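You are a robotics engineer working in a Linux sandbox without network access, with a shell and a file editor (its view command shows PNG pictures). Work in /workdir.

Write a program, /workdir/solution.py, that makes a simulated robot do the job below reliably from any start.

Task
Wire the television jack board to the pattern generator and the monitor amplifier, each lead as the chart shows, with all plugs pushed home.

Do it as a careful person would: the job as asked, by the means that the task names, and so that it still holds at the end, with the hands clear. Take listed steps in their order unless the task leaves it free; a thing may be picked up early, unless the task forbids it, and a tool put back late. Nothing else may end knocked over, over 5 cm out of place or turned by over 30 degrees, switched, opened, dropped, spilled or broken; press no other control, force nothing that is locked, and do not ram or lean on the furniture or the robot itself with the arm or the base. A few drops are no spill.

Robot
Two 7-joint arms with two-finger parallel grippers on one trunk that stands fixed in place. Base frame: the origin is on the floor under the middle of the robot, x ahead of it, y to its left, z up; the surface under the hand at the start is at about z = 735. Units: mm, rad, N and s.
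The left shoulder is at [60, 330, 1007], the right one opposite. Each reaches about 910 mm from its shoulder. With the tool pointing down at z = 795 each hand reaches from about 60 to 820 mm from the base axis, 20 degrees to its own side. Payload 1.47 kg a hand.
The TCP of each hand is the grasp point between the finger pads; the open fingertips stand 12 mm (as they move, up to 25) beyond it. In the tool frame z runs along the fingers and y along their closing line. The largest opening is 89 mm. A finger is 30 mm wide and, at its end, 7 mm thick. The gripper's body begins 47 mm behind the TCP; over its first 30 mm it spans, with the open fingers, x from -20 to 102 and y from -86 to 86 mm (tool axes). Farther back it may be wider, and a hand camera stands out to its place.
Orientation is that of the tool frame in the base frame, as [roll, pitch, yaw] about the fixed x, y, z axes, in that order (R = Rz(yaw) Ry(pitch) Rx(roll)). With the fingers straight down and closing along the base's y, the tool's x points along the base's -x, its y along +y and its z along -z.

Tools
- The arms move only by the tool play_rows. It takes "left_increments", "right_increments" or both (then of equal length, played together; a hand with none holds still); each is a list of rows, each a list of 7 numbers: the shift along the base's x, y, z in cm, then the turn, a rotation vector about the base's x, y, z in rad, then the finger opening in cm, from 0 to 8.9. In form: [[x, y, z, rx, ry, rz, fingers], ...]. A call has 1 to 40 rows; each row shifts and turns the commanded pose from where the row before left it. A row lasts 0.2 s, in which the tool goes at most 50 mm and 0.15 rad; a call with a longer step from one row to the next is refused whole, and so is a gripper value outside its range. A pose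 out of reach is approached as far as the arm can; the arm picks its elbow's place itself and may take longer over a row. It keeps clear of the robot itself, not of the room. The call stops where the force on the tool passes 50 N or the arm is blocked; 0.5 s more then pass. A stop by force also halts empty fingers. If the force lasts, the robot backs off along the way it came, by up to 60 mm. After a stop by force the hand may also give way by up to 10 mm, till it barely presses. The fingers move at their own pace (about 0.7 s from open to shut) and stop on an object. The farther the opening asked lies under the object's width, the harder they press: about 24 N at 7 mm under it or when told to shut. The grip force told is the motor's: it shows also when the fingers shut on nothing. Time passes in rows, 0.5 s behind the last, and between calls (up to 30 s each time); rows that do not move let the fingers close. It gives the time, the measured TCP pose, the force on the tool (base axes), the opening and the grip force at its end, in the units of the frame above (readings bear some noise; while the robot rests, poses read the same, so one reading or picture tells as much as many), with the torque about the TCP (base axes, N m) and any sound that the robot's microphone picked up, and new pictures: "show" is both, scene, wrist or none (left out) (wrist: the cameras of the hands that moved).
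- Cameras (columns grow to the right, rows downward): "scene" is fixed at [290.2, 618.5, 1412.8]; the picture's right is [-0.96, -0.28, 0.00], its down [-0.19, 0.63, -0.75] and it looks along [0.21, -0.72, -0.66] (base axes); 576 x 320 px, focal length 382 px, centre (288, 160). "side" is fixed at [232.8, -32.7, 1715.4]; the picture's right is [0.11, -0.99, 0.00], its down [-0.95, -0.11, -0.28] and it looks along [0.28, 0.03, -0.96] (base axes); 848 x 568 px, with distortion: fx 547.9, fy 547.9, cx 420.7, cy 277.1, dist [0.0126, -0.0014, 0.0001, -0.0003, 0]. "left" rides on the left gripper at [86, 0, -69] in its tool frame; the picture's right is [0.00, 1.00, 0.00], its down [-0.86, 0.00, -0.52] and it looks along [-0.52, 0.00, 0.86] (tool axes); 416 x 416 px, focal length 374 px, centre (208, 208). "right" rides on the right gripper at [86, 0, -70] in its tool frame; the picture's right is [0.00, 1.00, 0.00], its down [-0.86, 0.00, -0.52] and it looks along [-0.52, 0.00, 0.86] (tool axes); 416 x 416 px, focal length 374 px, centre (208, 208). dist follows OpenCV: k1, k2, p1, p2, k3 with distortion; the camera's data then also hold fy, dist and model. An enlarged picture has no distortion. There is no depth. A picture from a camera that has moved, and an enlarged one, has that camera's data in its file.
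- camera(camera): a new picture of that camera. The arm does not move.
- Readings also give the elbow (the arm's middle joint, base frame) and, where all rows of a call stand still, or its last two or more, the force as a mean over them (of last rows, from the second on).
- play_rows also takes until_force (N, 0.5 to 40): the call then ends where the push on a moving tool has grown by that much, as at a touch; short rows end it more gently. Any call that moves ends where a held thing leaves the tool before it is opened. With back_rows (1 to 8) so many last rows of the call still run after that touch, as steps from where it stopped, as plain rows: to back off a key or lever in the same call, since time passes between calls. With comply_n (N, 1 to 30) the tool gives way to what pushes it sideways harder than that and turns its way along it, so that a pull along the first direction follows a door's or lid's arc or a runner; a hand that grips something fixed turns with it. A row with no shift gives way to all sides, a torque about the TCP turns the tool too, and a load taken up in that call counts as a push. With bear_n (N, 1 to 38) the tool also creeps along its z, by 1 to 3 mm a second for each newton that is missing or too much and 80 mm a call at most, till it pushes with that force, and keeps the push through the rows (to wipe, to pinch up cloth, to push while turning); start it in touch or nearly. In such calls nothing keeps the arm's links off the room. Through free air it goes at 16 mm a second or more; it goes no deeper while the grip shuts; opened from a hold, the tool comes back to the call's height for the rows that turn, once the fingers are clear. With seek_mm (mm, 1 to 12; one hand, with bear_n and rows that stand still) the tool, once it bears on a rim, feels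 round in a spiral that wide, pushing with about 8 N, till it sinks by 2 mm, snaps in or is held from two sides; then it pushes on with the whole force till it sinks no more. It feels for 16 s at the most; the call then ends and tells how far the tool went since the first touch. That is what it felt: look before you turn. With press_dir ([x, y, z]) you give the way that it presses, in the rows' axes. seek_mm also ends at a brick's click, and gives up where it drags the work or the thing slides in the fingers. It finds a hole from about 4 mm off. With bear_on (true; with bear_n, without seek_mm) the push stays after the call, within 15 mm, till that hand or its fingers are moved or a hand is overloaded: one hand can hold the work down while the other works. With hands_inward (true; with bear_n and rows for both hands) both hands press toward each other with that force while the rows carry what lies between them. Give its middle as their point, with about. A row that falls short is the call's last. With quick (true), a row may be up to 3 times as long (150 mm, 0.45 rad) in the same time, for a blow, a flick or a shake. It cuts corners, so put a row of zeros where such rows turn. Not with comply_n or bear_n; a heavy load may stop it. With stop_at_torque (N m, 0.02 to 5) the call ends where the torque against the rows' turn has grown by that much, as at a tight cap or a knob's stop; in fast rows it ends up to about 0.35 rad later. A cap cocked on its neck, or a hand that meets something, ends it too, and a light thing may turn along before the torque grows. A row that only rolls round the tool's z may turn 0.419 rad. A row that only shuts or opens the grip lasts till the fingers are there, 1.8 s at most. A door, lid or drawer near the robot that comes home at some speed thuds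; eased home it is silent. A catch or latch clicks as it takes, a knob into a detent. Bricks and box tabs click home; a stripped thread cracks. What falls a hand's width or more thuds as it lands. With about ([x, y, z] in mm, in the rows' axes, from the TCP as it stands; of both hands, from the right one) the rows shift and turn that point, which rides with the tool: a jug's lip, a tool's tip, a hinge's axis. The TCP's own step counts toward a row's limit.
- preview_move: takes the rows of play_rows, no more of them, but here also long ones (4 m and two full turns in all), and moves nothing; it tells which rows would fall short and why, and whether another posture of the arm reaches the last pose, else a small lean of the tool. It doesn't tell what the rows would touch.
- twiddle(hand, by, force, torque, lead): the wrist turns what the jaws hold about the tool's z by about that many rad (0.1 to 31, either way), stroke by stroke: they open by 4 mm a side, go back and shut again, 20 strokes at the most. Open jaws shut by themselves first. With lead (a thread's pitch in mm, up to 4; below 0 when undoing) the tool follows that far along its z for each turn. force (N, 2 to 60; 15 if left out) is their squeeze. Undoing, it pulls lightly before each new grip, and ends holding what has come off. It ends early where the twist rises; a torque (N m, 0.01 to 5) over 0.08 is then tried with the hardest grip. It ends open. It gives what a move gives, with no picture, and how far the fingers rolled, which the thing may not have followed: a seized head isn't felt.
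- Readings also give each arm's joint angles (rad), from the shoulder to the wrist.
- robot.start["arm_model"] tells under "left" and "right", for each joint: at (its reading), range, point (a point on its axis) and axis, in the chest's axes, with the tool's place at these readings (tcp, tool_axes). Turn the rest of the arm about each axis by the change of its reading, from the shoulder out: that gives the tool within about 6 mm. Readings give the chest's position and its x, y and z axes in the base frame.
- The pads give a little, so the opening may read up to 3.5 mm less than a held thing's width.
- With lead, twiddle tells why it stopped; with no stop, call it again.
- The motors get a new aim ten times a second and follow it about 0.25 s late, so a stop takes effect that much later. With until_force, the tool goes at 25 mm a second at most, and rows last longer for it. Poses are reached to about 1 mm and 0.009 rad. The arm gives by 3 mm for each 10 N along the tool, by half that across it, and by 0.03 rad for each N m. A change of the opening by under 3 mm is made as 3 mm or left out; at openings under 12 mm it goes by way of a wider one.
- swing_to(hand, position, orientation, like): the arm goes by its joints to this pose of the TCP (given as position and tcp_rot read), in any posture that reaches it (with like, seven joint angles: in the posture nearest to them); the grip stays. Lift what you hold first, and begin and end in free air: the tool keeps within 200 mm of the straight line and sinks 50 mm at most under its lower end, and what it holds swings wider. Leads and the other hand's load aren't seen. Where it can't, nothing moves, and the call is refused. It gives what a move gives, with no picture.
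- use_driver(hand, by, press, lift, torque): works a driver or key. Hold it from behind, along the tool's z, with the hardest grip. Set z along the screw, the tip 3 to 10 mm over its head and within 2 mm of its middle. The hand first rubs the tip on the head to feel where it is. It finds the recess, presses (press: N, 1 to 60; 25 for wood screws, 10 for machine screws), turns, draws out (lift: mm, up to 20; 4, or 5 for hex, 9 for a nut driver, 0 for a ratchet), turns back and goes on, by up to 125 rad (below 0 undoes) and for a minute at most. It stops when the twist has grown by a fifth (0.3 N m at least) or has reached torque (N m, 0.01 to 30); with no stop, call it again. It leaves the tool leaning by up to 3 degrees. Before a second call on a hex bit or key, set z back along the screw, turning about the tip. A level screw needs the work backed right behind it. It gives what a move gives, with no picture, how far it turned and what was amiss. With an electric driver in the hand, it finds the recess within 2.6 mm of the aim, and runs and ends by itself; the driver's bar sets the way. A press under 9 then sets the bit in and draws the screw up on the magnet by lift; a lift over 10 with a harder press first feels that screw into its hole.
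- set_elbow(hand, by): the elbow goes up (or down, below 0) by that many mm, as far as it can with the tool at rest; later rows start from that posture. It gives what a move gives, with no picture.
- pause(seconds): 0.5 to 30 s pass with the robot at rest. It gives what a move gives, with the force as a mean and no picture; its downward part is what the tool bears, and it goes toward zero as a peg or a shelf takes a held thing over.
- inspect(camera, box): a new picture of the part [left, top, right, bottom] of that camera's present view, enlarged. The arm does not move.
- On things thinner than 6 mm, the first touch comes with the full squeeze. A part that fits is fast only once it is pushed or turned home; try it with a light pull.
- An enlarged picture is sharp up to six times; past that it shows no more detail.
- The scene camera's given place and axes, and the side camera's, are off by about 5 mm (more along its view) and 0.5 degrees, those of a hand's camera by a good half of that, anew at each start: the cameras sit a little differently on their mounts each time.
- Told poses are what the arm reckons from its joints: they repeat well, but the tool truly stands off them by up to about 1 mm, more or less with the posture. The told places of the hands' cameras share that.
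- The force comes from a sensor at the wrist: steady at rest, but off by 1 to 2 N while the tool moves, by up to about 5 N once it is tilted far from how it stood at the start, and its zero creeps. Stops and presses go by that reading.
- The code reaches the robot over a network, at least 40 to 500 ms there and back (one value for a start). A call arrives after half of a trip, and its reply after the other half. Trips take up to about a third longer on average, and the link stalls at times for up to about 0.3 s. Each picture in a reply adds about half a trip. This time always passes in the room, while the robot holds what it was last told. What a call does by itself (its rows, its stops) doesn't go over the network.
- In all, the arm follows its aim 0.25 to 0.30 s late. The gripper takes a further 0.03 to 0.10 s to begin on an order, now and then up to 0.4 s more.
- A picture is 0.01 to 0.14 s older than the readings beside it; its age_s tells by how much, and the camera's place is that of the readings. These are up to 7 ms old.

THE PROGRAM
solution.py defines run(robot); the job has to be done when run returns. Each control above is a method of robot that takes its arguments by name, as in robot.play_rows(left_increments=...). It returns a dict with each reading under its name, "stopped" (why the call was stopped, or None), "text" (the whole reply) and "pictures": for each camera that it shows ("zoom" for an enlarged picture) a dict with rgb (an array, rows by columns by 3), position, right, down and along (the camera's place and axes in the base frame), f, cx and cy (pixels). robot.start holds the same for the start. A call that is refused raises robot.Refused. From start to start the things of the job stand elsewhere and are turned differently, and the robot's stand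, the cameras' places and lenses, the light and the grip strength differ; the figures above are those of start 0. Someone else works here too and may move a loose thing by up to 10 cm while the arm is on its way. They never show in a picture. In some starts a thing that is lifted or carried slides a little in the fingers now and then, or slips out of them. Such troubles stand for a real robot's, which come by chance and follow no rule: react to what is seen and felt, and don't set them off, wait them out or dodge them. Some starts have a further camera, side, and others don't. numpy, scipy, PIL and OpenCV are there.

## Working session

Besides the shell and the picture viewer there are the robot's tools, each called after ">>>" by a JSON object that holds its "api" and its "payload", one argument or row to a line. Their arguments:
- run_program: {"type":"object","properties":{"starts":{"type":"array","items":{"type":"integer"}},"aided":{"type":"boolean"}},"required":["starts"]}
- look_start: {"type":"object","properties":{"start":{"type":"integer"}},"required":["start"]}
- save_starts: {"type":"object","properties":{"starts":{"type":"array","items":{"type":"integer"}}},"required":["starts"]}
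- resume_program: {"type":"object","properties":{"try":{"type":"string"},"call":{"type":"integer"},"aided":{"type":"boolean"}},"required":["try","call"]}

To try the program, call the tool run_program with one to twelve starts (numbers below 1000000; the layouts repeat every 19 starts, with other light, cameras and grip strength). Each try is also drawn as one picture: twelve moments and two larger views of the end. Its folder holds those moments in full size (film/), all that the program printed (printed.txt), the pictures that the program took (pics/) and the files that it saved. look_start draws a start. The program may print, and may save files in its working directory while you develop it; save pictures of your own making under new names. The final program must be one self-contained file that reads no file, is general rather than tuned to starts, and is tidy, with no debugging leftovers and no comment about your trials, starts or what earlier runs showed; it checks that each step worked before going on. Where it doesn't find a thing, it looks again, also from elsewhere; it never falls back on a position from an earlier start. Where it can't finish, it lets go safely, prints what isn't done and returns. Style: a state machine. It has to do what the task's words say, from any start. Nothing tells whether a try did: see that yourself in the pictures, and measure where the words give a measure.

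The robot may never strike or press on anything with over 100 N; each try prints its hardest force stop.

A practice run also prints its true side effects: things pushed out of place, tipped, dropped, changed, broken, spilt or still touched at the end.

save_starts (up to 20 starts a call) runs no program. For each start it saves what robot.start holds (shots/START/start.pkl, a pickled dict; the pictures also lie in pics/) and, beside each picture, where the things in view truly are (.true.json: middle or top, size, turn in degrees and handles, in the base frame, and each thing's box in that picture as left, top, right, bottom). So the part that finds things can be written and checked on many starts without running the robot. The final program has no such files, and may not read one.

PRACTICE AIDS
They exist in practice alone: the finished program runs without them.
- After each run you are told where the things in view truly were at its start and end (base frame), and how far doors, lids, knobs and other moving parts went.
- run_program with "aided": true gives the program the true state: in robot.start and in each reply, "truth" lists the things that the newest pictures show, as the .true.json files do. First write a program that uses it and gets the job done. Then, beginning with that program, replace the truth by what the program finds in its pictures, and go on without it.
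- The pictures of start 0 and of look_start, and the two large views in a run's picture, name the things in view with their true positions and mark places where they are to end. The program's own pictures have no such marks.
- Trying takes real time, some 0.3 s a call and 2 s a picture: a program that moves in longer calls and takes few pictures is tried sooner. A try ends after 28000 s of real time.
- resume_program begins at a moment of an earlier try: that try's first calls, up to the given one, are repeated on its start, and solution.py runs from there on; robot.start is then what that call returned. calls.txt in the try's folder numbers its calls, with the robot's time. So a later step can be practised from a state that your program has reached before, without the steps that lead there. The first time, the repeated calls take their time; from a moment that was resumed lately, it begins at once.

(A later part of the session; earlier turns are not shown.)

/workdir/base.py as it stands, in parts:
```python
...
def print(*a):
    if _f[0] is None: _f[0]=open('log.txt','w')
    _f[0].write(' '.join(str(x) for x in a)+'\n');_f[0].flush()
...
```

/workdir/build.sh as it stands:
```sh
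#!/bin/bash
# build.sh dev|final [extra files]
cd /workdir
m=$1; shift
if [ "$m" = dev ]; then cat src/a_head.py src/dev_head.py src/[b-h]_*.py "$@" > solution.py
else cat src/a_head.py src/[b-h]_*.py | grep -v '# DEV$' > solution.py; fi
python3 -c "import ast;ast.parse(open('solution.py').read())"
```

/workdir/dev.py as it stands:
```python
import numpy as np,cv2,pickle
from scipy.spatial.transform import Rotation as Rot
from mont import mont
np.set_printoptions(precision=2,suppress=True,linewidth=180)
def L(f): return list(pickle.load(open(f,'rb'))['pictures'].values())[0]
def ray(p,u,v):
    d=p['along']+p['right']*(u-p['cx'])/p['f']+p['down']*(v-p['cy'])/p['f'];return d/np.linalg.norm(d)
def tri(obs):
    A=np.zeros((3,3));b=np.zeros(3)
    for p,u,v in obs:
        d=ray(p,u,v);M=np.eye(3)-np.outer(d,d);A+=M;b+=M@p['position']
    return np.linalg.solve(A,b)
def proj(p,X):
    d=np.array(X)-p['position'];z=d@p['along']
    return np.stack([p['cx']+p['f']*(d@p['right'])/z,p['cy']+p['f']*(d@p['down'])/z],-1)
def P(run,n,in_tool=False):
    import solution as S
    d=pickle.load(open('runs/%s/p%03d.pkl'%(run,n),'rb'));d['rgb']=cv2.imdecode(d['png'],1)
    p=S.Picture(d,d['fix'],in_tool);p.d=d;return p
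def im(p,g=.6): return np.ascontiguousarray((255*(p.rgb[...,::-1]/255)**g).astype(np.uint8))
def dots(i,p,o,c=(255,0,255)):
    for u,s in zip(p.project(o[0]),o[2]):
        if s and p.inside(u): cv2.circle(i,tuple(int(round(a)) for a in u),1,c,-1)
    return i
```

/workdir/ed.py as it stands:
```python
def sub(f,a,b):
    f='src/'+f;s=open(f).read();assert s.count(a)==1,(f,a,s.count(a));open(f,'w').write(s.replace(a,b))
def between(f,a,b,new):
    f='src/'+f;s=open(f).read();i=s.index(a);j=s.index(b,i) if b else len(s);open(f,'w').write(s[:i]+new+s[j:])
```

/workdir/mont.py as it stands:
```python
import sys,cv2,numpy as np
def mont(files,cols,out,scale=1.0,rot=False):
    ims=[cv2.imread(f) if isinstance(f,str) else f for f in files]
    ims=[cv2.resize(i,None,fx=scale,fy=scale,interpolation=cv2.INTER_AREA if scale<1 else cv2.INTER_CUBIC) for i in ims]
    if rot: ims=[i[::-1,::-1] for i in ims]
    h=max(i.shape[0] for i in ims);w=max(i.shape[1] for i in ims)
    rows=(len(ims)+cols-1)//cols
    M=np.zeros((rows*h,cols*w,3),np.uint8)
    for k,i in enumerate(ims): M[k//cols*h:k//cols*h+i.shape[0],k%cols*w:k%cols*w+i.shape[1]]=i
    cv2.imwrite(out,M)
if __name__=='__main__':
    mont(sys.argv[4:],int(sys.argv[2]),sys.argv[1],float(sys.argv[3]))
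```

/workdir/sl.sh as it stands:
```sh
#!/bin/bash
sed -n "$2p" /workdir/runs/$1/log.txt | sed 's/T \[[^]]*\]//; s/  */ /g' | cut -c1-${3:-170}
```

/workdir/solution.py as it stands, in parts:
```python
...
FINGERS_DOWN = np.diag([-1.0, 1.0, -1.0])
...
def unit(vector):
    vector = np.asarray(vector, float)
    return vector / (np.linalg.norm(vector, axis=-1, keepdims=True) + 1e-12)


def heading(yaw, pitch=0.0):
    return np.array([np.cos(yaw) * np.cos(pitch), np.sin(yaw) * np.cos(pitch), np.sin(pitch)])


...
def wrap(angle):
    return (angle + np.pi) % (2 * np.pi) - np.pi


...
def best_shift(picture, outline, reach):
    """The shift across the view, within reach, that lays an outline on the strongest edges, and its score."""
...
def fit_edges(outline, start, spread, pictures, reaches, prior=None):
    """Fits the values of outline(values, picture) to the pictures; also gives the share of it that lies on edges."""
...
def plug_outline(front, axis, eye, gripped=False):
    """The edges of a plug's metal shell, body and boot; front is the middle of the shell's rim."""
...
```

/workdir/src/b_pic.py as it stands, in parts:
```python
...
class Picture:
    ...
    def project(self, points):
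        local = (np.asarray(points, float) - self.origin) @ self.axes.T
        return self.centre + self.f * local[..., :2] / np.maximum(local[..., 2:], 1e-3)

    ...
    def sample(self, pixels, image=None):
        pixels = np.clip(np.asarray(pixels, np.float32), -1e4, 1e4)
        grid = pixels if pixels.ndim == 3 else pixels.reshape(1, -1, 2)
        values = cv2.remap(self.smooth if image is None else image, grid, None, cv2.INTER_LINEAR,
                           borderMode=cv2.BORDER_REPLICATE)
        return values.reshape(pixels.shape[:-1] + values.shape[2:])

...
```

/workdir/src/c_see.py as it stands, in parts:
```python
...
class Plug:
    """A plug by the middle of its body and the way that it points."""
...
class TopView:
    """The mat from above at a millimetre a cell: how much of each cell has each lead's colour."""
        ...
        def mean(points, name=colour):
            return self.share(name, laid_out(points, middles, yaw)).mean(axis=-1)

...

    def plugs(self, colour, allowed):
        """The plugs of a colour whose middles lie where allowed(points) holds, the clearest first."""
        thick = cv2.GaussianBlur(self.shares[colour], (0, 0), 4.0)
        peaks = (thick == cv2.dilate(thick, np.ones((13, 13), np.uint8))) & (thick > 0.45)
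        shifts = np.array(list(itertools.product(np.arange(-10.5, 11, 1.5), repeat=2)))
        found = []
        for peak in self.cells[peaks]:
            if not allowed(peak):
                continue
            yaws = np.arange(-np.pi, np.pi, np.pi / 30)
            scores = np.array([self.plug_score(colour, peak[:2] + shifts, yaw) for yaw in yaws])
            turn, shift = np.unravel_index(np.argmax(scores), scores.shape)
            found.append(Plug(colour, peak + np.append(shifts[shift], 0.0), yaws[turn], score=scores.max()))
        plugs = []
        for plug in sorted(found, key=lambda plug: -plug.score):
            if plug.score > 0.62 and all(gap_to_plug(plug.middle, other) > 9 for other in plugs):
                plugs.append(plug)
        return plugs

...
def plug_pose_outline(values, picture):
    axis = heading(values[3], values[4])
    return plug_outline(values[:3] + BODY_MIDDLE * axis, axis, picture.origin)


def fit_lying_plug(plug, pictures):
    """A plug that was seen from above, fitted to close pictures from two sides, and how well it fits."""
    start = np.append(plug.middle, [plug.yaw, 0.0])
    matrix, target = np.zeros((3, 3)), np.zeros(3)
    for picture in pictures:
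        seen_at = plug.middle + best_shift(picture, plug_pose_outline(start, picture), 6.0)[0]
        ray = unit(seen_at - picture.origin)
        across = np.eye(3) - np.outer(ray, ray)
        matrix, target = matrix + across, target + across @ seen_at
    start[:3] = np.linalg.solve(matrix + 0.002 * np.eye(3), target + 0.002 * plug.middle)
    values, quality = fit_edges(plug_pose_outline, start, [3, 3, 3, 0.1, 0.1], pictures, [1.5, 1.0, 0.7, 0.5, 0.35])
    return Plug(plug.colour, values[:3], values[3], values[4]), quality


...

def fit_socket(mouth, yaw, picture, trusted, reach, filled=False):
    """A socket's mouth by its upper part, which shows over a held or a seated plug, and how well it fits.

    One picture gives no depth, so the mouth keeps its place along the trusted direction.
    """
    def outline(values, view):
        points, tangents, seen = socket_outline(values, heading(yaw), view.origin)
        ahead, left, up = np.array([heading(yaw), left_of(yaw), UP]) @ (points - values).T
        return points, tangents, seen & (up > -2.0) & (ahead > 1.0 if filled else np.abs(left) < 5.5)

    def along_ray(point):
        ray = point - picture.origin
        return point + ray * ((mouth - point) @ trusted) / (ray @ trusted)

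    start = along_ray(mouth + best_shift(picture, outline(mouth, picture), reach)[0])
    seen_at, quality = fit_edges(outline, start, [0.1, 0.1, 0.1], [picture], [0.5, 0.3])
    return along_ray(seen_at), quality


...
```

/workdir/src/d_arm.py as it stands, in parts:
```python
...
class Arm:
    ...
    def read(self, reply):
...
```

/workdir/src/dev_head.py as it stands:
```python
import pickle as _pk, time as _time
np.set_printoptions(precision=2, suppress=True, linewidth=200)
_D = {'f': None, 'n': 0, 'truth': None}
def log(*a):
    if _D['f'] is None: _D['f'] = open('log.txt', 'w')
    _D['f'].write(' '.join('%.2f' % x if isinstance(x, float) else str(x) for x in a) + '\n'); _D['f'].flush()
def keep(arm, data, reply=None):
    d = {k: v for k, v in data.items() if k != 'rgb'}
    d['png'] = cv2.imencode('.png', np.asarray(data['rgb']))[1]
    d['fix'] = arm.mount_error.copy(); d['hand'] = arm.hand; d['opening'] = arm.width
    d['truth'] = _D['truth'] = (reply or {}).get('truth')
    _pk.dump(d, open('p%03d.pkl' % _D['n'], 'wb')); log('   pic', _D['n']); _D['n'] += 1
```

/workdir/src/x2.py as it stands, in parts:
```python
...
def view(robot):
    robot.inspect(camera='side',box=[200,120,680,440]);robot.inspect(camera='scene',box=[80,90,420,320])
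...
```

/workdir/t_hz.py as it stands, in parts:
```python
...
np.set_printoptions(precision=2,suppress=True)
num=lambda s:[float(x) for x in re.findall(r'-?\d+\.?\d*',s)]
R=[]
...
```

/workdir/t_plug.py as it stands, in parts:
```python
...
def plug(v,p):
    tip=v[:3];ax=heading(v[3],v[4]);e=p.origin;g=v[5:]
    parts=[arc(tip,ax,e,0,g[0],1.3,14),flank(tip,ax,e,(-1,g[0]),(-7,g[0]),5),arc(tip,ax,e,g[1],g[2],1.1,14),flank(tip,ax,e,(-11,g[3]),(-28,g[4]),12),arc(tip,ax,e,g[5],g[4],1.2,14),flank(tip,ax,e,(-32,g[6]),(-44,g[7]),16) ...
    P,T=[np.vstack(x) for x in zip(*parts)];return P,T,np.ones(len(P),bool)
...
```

```bash
cd /workdir && cat > t_case.py <<'E'
# t_case.py run:line ... -> last survey picture crop around the chosen plug
import sys,re
from dev import *
num=lambda s:[float(x) for x in re.findall(r'-?\d+\.?\d*',s)]
V=[]
for a in sys.argv[1:]:
    r,n=a.split(':');n=int(n);L=open('runs/%s/log.txt'%r).read().splitlines()[:n]
    i=max(k for k,l in enumerate(L) if l.startswith('CHOSE'));X=np.array(num(L[i])[:3])
    j=max(k for k,l in enumerate(L[:i]) if l=='== survey')
    ps=[P(r,int(l.split()[1])) for l in L[j:i] if l.startswith('   pic')]
    p=min(ps,key=lambda p:np.abs(p.project(X)-208).max())
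    x,y=np.meshgrid(X[0]+90-np.arange(420)*.7,X[1]+140-np.arange(400)*.7,indexing='ij')
    I=p.sample(p.project(np.dstack([x,y,x*0+X[2]])),p.rgb);I=np.ascontiguousarray((255*(I[...,::-1]/255)**.7).astype(np.uint8))
    u=lambda Q:(int((X[1]+140-Q[1])/.7),int((X[0]+90-Q[0])/.7))
    cv2.circle(I,u(X),3,(255,0,255),-1)
    for l in L[i:]:
        if l.startswith('DRAW'): cv2.circle(I,u(num(l)),5,(255,255,0),1)
    cv2.putText(I,a+' '+L[i].split()[1],(3,14),0,.5,(0,0,0));V.append(I)
mont(V,4,'v/a.png')
E
python3 t_case.py 014_start13:885 014_start13:994 014_start13:1141 014_start3:508 014_start3:552 014_start3:709 014_start16:647 014_start16:713 014_start12:885 014_start12:988 014_start14:1153 014_start14:1345; ./sl.sh 014_start13 1131,1141 110;  ./sl.sh 014_start3 557,561 110; ./sl.sh 014_start12 993,1002 110
```

```text
turn [1.047, -5.76] [0.269, 0.346, 0.072, 1.866, -0.031, 0.93, -2.162]
lying [570.92 120.57 753.64] [-2.06 -1.07 0.16] 38.09 1.75 0.81
l t=966.6 [566.5 117.5 866.2] [38. 0.1 0.5] F [-0.2 0.4 -0.2] w 20.40 0.10 
l t=968.7 [567.9 118.1 791.2] [38. -0.2 -0. ] F [-0.1 0. 0. ] w 20.40 0.00 
l t=969.6 [567.4 116.8 790.3] [38. -0.2 -0. ] F [-0.5 0.3 0. ] w 20.40 0.00 
l t=972.8 [567. 117.3 772.8] [38. -0.2 -0. ] F [-0.5 0.5 0.7] w 20.40 0.20 stopped in row 13 (left hand): the 
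touch 0.34
l t=973.7 [566.9 117.1 773.6] [38. -0.2 -0. ] F [-0.3 0.3 -0.1] w 20.40 0.00 
l t=975.0 [566.9 117.2 773.5] [38.1 0.4 -0.2] F [-0.4 0.3 -0.1] w 11.60 28.20 
l t=976.3 [566.9 117.3 773.5] [38.1 0.4 -0.2] F [-0.2 0.5 0. ] w 15.20 0.10 
SETBACK the fingers did not close on the plug
r t=546.9 [406. -0.8 866.8] [31.8 -0.3 0.1] F [0.3 0.2 0.2] w 19.60 0.10 
r t=549.1 [405.8 -1.2 789.2] [31.6 0.1 -0. ] F [0.2 0.2 0.2] w 19.60 0.10 
r t=552.3 [405.9 -1.1 771.1] [31.6 0.1 -0. ] F [0.2 0.2 0.4] w 19.60 0.00 stopped in row 12 (right hand): the 
r t=553.7 [405.9 -1.1 771. ] [31.6 0.1 -0. ] F [0.2 0.1 0. ] w 8.40 28.20 
SETBACK the fingers did not close on the cord
r t=989.3 [517.6 -43.3 867.1] [14.6 -0.1 -0.1] F [-0.1 0.3 -0.5] w 19.50 0.10 
r t=991.6 [518.3 -44.3 792. ] [14.6 -0.1 -0.1] F [-0.2 0. -0.3] w 19.50 0.10 
r t=992.7 [516.8 -43.9 790. ] [14.6 -0.1 -0.1] F [-0.2 -0.2 -0.5] w 19.50 0.20 
r t=993.8 [517.8 -43.9 790.8] [14.6 -0.1 -0.1] F [ 0. 0. -0.5] w 19.50 0.00 
r t=997.2 [518.3 -43.8 771.8] [14.6 -0. -0.1] F [-0.1 0. -0.1] w 19.50 0.00 stopped in row 13 (right hand): th
r t=998.7 [518.1 -43.8 771.6] [14.6 -0. -0.1] F [-0.5 0.2 -0.5] w 3.10 27.70 
r t=999.8 [517.7 -44.4 781. ] [14.6 -0. -0.1] F [-0.5 0. -0.9] w 3.10 27.90 
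r t=1001.4 [507.3 -44.1 781.7] [14.7 -0.3 -0.1] F [ 0.3 0.3 -0.7] w 3.10 27.60 stopped in row 4 (right hand): 
r t=1002.9 [508.1 -44.6 781.2] [14.7 -0.3 -0.1] F [ 0. -0.1 -0.3] w 20.00 0.10 
== survey
```

View /workdir/v/a.png

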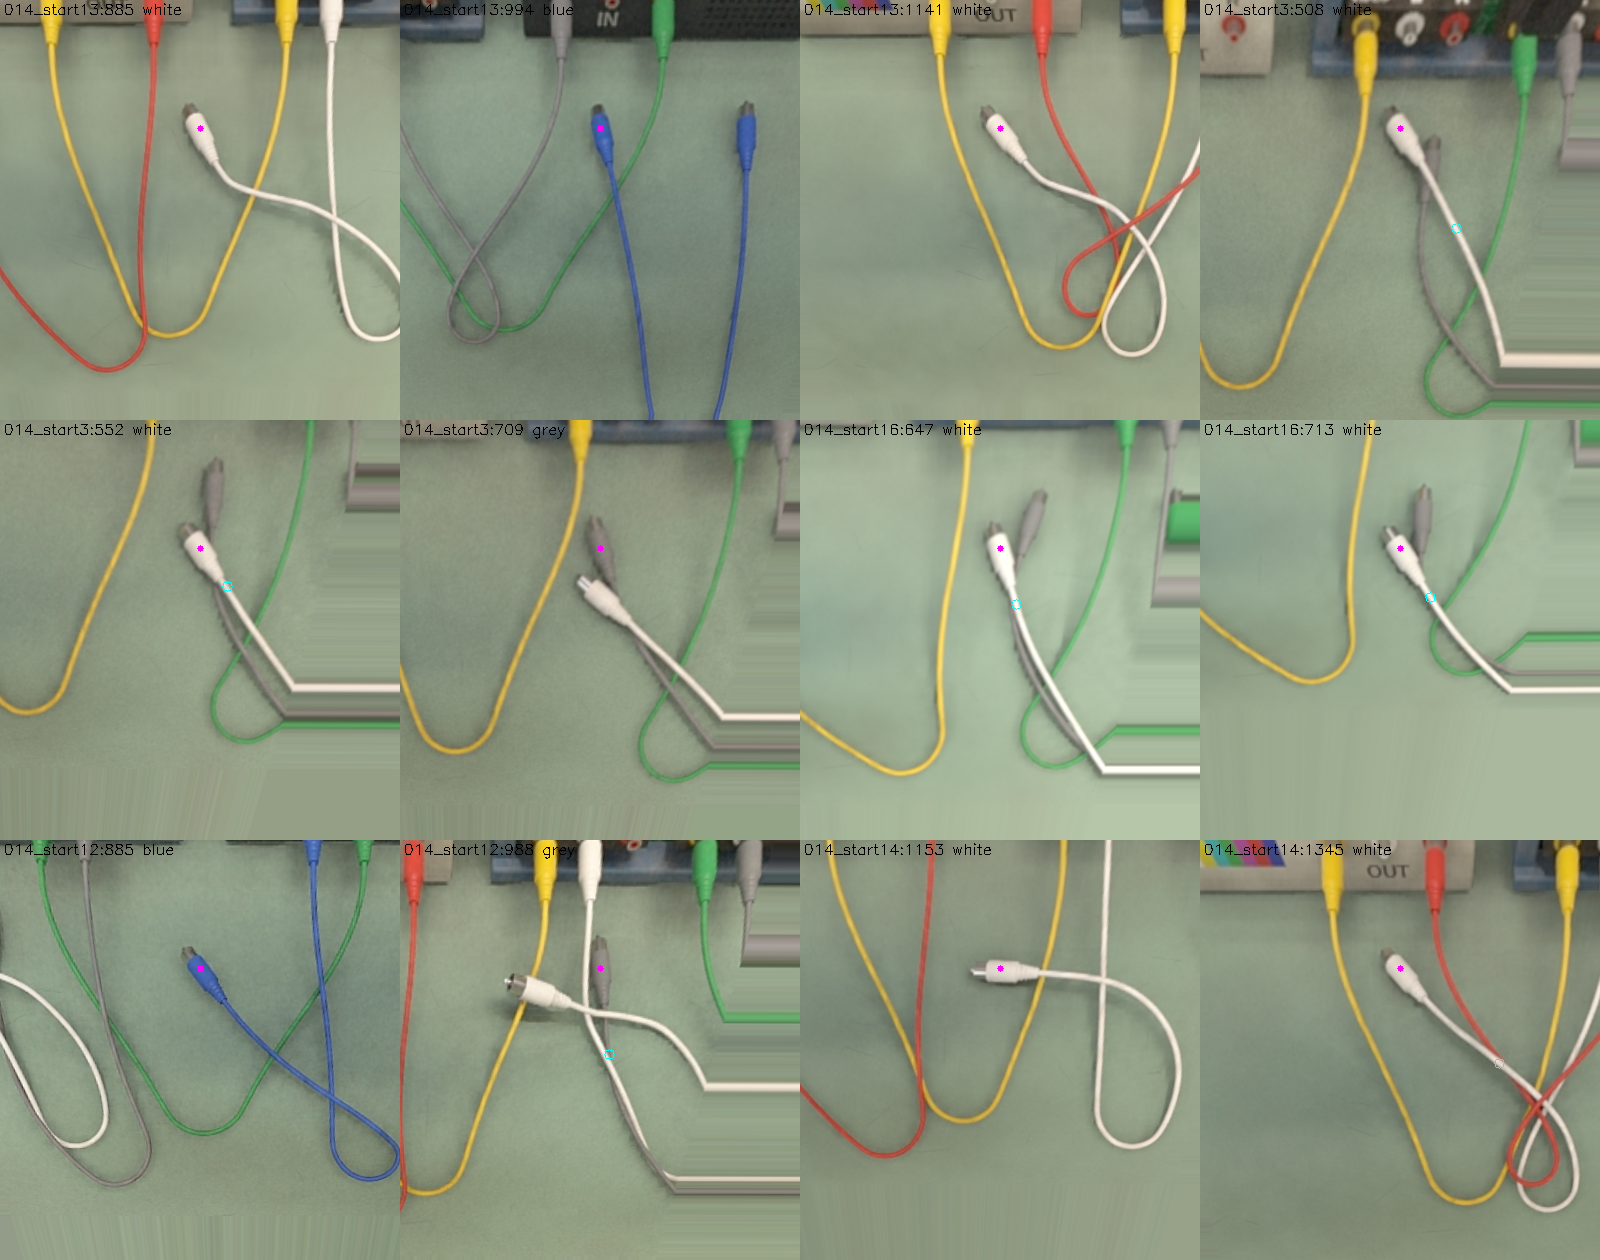

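```bash
cd /workdir && python3 - <<'E'
from ed import *
between('c_see.py','def fit_lying_plug','def fit_socket(','''def triangulate(pictures, points):
    """Where the rays from the cameras through one point for each come nearest."""
    rays = [unit(point - picture.origin) for picture, point in zip(pictures, points)]
    across = [1.002 * np.eye(3) - np.outer(ray, ray) for ray in rays]
    return np.linalg.solve(sum(across), sum(matrix @ point for matrix, point in zip(across, points)))


def fit_lying_plug(plug, pictures, level):
    """A plug that was seen from above, fitted to close pictures from two sides, and how well it fits.

    It may rest on cords, raised and pitched. If not, its height is the known level, which is the more exact.
    """
    sightings = [min(TopView([picture], plug.middle, np.array([70, 70]), level).plugs(plug.colour),
                     key=lambda seen: np.linalg.norm(seen.middle - plug.middle), default=plug) for picture in pictures]
    guesses = [(plug.middle, plug.yaw, 0.0)] + list(itertools.product(
        [triangulate(pictures, [seen.middle for seen in sightings])],
        [sightings[0].yaw + wrap(sightings[1].yaw - sightings[0].yaw) / 2], np.arange(-0.6, 0.4, 0.15)))
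    fits = []
    for middle, yaw, pitch in guesses:
        start = np.append(middle, [yaw, pitch])
        start[:3] = triangulate(pictures, [middle + best_shift(picture, plug_pose_outline(start, picture), 6.0)[0]
                                           for picture in pictures])
        fits.append(fit_edges(plug_pose_outline, start, [3, 3, 3, 0.1, 0.1], pictures, [1.5, 1.0, 0.7, 0.5, 0.35]))
    log('   fits', np.array([f[1] for f in fits]), np.array([f[0][4] for f in fits]))  # DEV
    values, quality = max(fits, key=lambda fit: fit[1])
    if values[2] < level + 1.5:
        eye = np.mean([picture.origin for picture in pictures], axis=0)
        values[:3] = eye + (values[:3] - eye) * (level - eye[2]) / (values[2] - eye[2])
    return Plug(plug.colour, values[:3], values[3], values[4]), quality


def fit_held_plug(front, picture):
    """Where the front of a gripped plug is in the tool frame, how far the plug is pitched, and how well it fits."""
    def outline(values, view):
        return plug_outline(values[:3], FINGERS_DOWN @ heading(0.0, values[3]), view.origin, gripped=True)

    fits = []
    for pitch, reach in ((0.0, 0.6), (0.0, 3.0), (-0.08, 3.0), (0.08, 3.0)):
        start = np.append(front + best_shift(picture, outline(np.append(front, pitch), picture), reach)[0], pitch)
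        fits.append(fit_edges(outline, start, [0.1, 0.1, 0.1, 0.03], [picture], [1.0, 0.6, 0.4]))
    values, quality = max(fits, key=lambda fit: fit[1])
    log('held', front, '->', values[:3], values[3] * 57.3, quality)  # DEV
    return values[:3], values[3], quality


''')
between('c_see.py','    def plugs(self, colour, allowed)','        thick =','''    def plugs(self, colour, allowed=np.any, least_score=0.62):
        """The plugs of a colour whose middles lie where allowed(point) holds, the clearest first."""
''')
sub('c_see.py','plug.score > 0.62 and','plug.score > least_score and')
E
./build.sh dev
cat > t_ly.py <<'E'
import sys,re,glob,time
from dev import *
import solution as S
from multiprocessing import Pool
num=lambda s:[float(x) for x in re.findall(r'-?\d+\.?\d*',s)]
cases=[]
for d in sorted(glob.glob('runs/%s*'%sys.argv[1])):
    L=open(d+'/log.txt').read().splitlines()
    for i,l in enumerate(L):
        if l.startswith('loose'): lo=[x.split() for x in l[6:].split(' | ')]
        if l.startswith('CHOSE'): col=l.split()[1];X=np.array(num(l)[:3]);yaw=min(lo,key=lambda a:abs(float(a[1])-X[0])+abs(float(a[2])-X[1]))[3]
        if l.startswith('lying'):
            ps=[int(x.split()[1]) for x in L[i-7:i] if x.startswith('   pic')][-2:];v=num(l)
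            if v[-1]<float(sys.argv[2]) or abs(v[-2])>5: cases.append((d[5:],i+1,col,X,float(yaw)/57.3,ps,v))
def f(c):
    cv2.setNumThreads(1)
    r,i,col,X,yaw,ps,v=c;out=[];S.log=lambda *a:out.append(a)
    pics=[P(r,n) for n in ps];t=time.time()
    p,q=S.fit_lying_plug(S.Plug(col,X,yaw),pics,X[2]-.7)
    vals=np.append(p.middle,[p.yaw,p.pitch])
    I=dots(im(pics[0]),pics[0],S.plug_pose_outline(vals,pics[0]))
    return '%s:%d %s old dz %.1f p %.0f q %.2f -> dz %.1f yaw %.0f p %.0f q %.2f %s %.1fs'%(r[4:],i,col,v[5],v[-2],v[-1],p.middle[2]-X[2],p.yaw*57.3,p.pitch*57.3,q,out[0][1],time.time()-t),I,q,abs(p.pitch)
R=Pool(4).map(f,cases)
for r in R: print(r[0])
R.sort(key=lambda r:r[2]-r[3]);print([r[0].split()[0] for r in R[:12]])
mont([r[1] for r in R[:12]],6,'v/a.png',.65,True)
E
python3 t_ly.py 014 .56
```

```text
start1:864 white old dz 1.5 p -6 q 0.70 -> dz 1.4 yaw 60 p -5 q 0.73 [0.72 0.42 0.37 0.39 0.72 0.72 0.73 0.5 ] 1.2s
start12:1436 white old dz 2.3 p -0 q 0.45 -> dz 3.0 yaw 4 p -13 q 0.84 [0.46 0.41 0.34 0.84 0.84 0.44 0.47 0.39] 1.0s
start12:1460 white old dz 2.5 p -11 q 0.67 -> dz 2.5 yaw 3 p -12 q 0.78 [0.59 0.42 0.48 0.78 0.78 0.71 0.45 0.43] 1.2s
start12:1493 white old dz 3.0 p -13 q 0.84 -> dz 3.0 yaw 5 p -13 q 0.87 [0.86 0.44 0.48 0.86 0.87 0.86 0.45 0.44] 1.1s
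start13:870 white old dz 0.6 p -6 q 0.79 -> dz -0.7 yaw 24 p -5 q 0.79 [0.78 0.4  0.38 0.56 0.78 0.79 0.78 0.72] 1.0s
start13:982 blue old dz 1.9 p -11 q 0.85 -> dz 1.9 yaw 10 p -11 q 0.86 [0.85 0.43 0.57 0.85 0.86 0.84 0.47 0.35] 1.1s
start14:962 white old dz 1.3 p -6 q 0.80 -> dz 1.3 yaw 44 p -6 q 0.81 [0.8  0.41 0.34 0.38 0.81 0.81 0.81 0.8 ] 1.0s
start14:1152 white old dz 4.8 p 2 q 0.43 -> dz 3.7 yaw 80 p -14 q 0.79 [0.41 0.43 0.51 0.79 0.79 0.51 0.47 0.48] 1.1s
start14:1176 white old dz 3.5 p -12 q 0.71 -> dz 3.4 yaw 80 p -14 q 0.82 [0.64 0.41 0.42 0.82 0.82 0.7  0.36 0.39] 1.1s
start14:1403 white old dz -2.7 p -7 q 0.37 -> dz -0.7 yaw 69 p -2 q 0.70 [0.46 0.45 0.52 0.57 0.66 0.7  0.7  0.7 ] 1.1s
start14:1468 white old dz 0.3 p -2 q 0.46 -> dz -0.7 yaw 73 p -3 q 0.82 [0.47 0.47 0.45 0.54 0.61 0.81 0.82 0.82] 1.0s
start14:1594 white old dz -2.8 p -3 q 0.46 -> dz -0.7 yaw -38 p -3 q 0.45 [0.45 0.33 0.42 0.41 0.45 0.45 0.38 0.34] 1.1s
start16:271 yellow old dz -8.0 p 6 q 0.48 -> dz -0.7 yaw 1 p 5 q 0.51 [0.49 0.27 0.33 0.29 0.33 0.49 0.51 0.49] 1.0s
start16:367 grey old dz -3.4 p -6 q 0.55 -> dz -0.7 yaw -1 p -6 q 0.52 [0.52 0.34 0.35 0.4  0.45 0.52 0.47 0.43] 1.1s
start16:523 white old dz -6.2 p 4 q 0.48 -> dz -0.7 yaw -5 p 4 q 0.51 [0.49 0.29 0.35 0.36 0.43 0.51 0.47 0.5 ] 1.1s
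start16:837 yellow old dz -2.6 p 0 q 0.53 -> dz -0.7 yaw 5 p 0 q 0.55 [0.52 0.28 0.3  0.37 0.48 0.54 0.55 0.54] 1.0s
start16:1268 blue old dz -2.4 p 0 q 0.53 -> dz -0.7 yaw 2 p 1 q 0.55 [0.54 0.36 0.36 0.44 0.54 0.55 0.54 0.54] 0.6s
start16:2013 green old dz 2.6 p 2 q 0.35 -> dz -0.7 yaw -111 p 15 q 0.73 [0.39 0.34 0.39 0.39 0.48 0.73 0.72 0.73] 0.5s
start3:1059 white old dz 2.4 p -7 q 0.78 -> dz 2.4 yaw 47 p -7 q 0.79 [0.79 0.47 0.42 0.42 0.78 0.79 0.78 0.59] 0.6s
start3:1277 blue old dz 1.3 p -0 q 0.39 -> dz 1.9 yaw 59 p -10 q 0.81 [0.37 0.47 0.53 0.62 0.81 0.81 0.81 0.48] 0.5s
['start14:1594', 'start16:271', 'start16:367', 'start16:523', 'start16:2013', 'start16:1268', 'start16:837', 'start14:1152', 'start12:1460', 'start14:1176', 'start12:1436', 'start3:1277']
```

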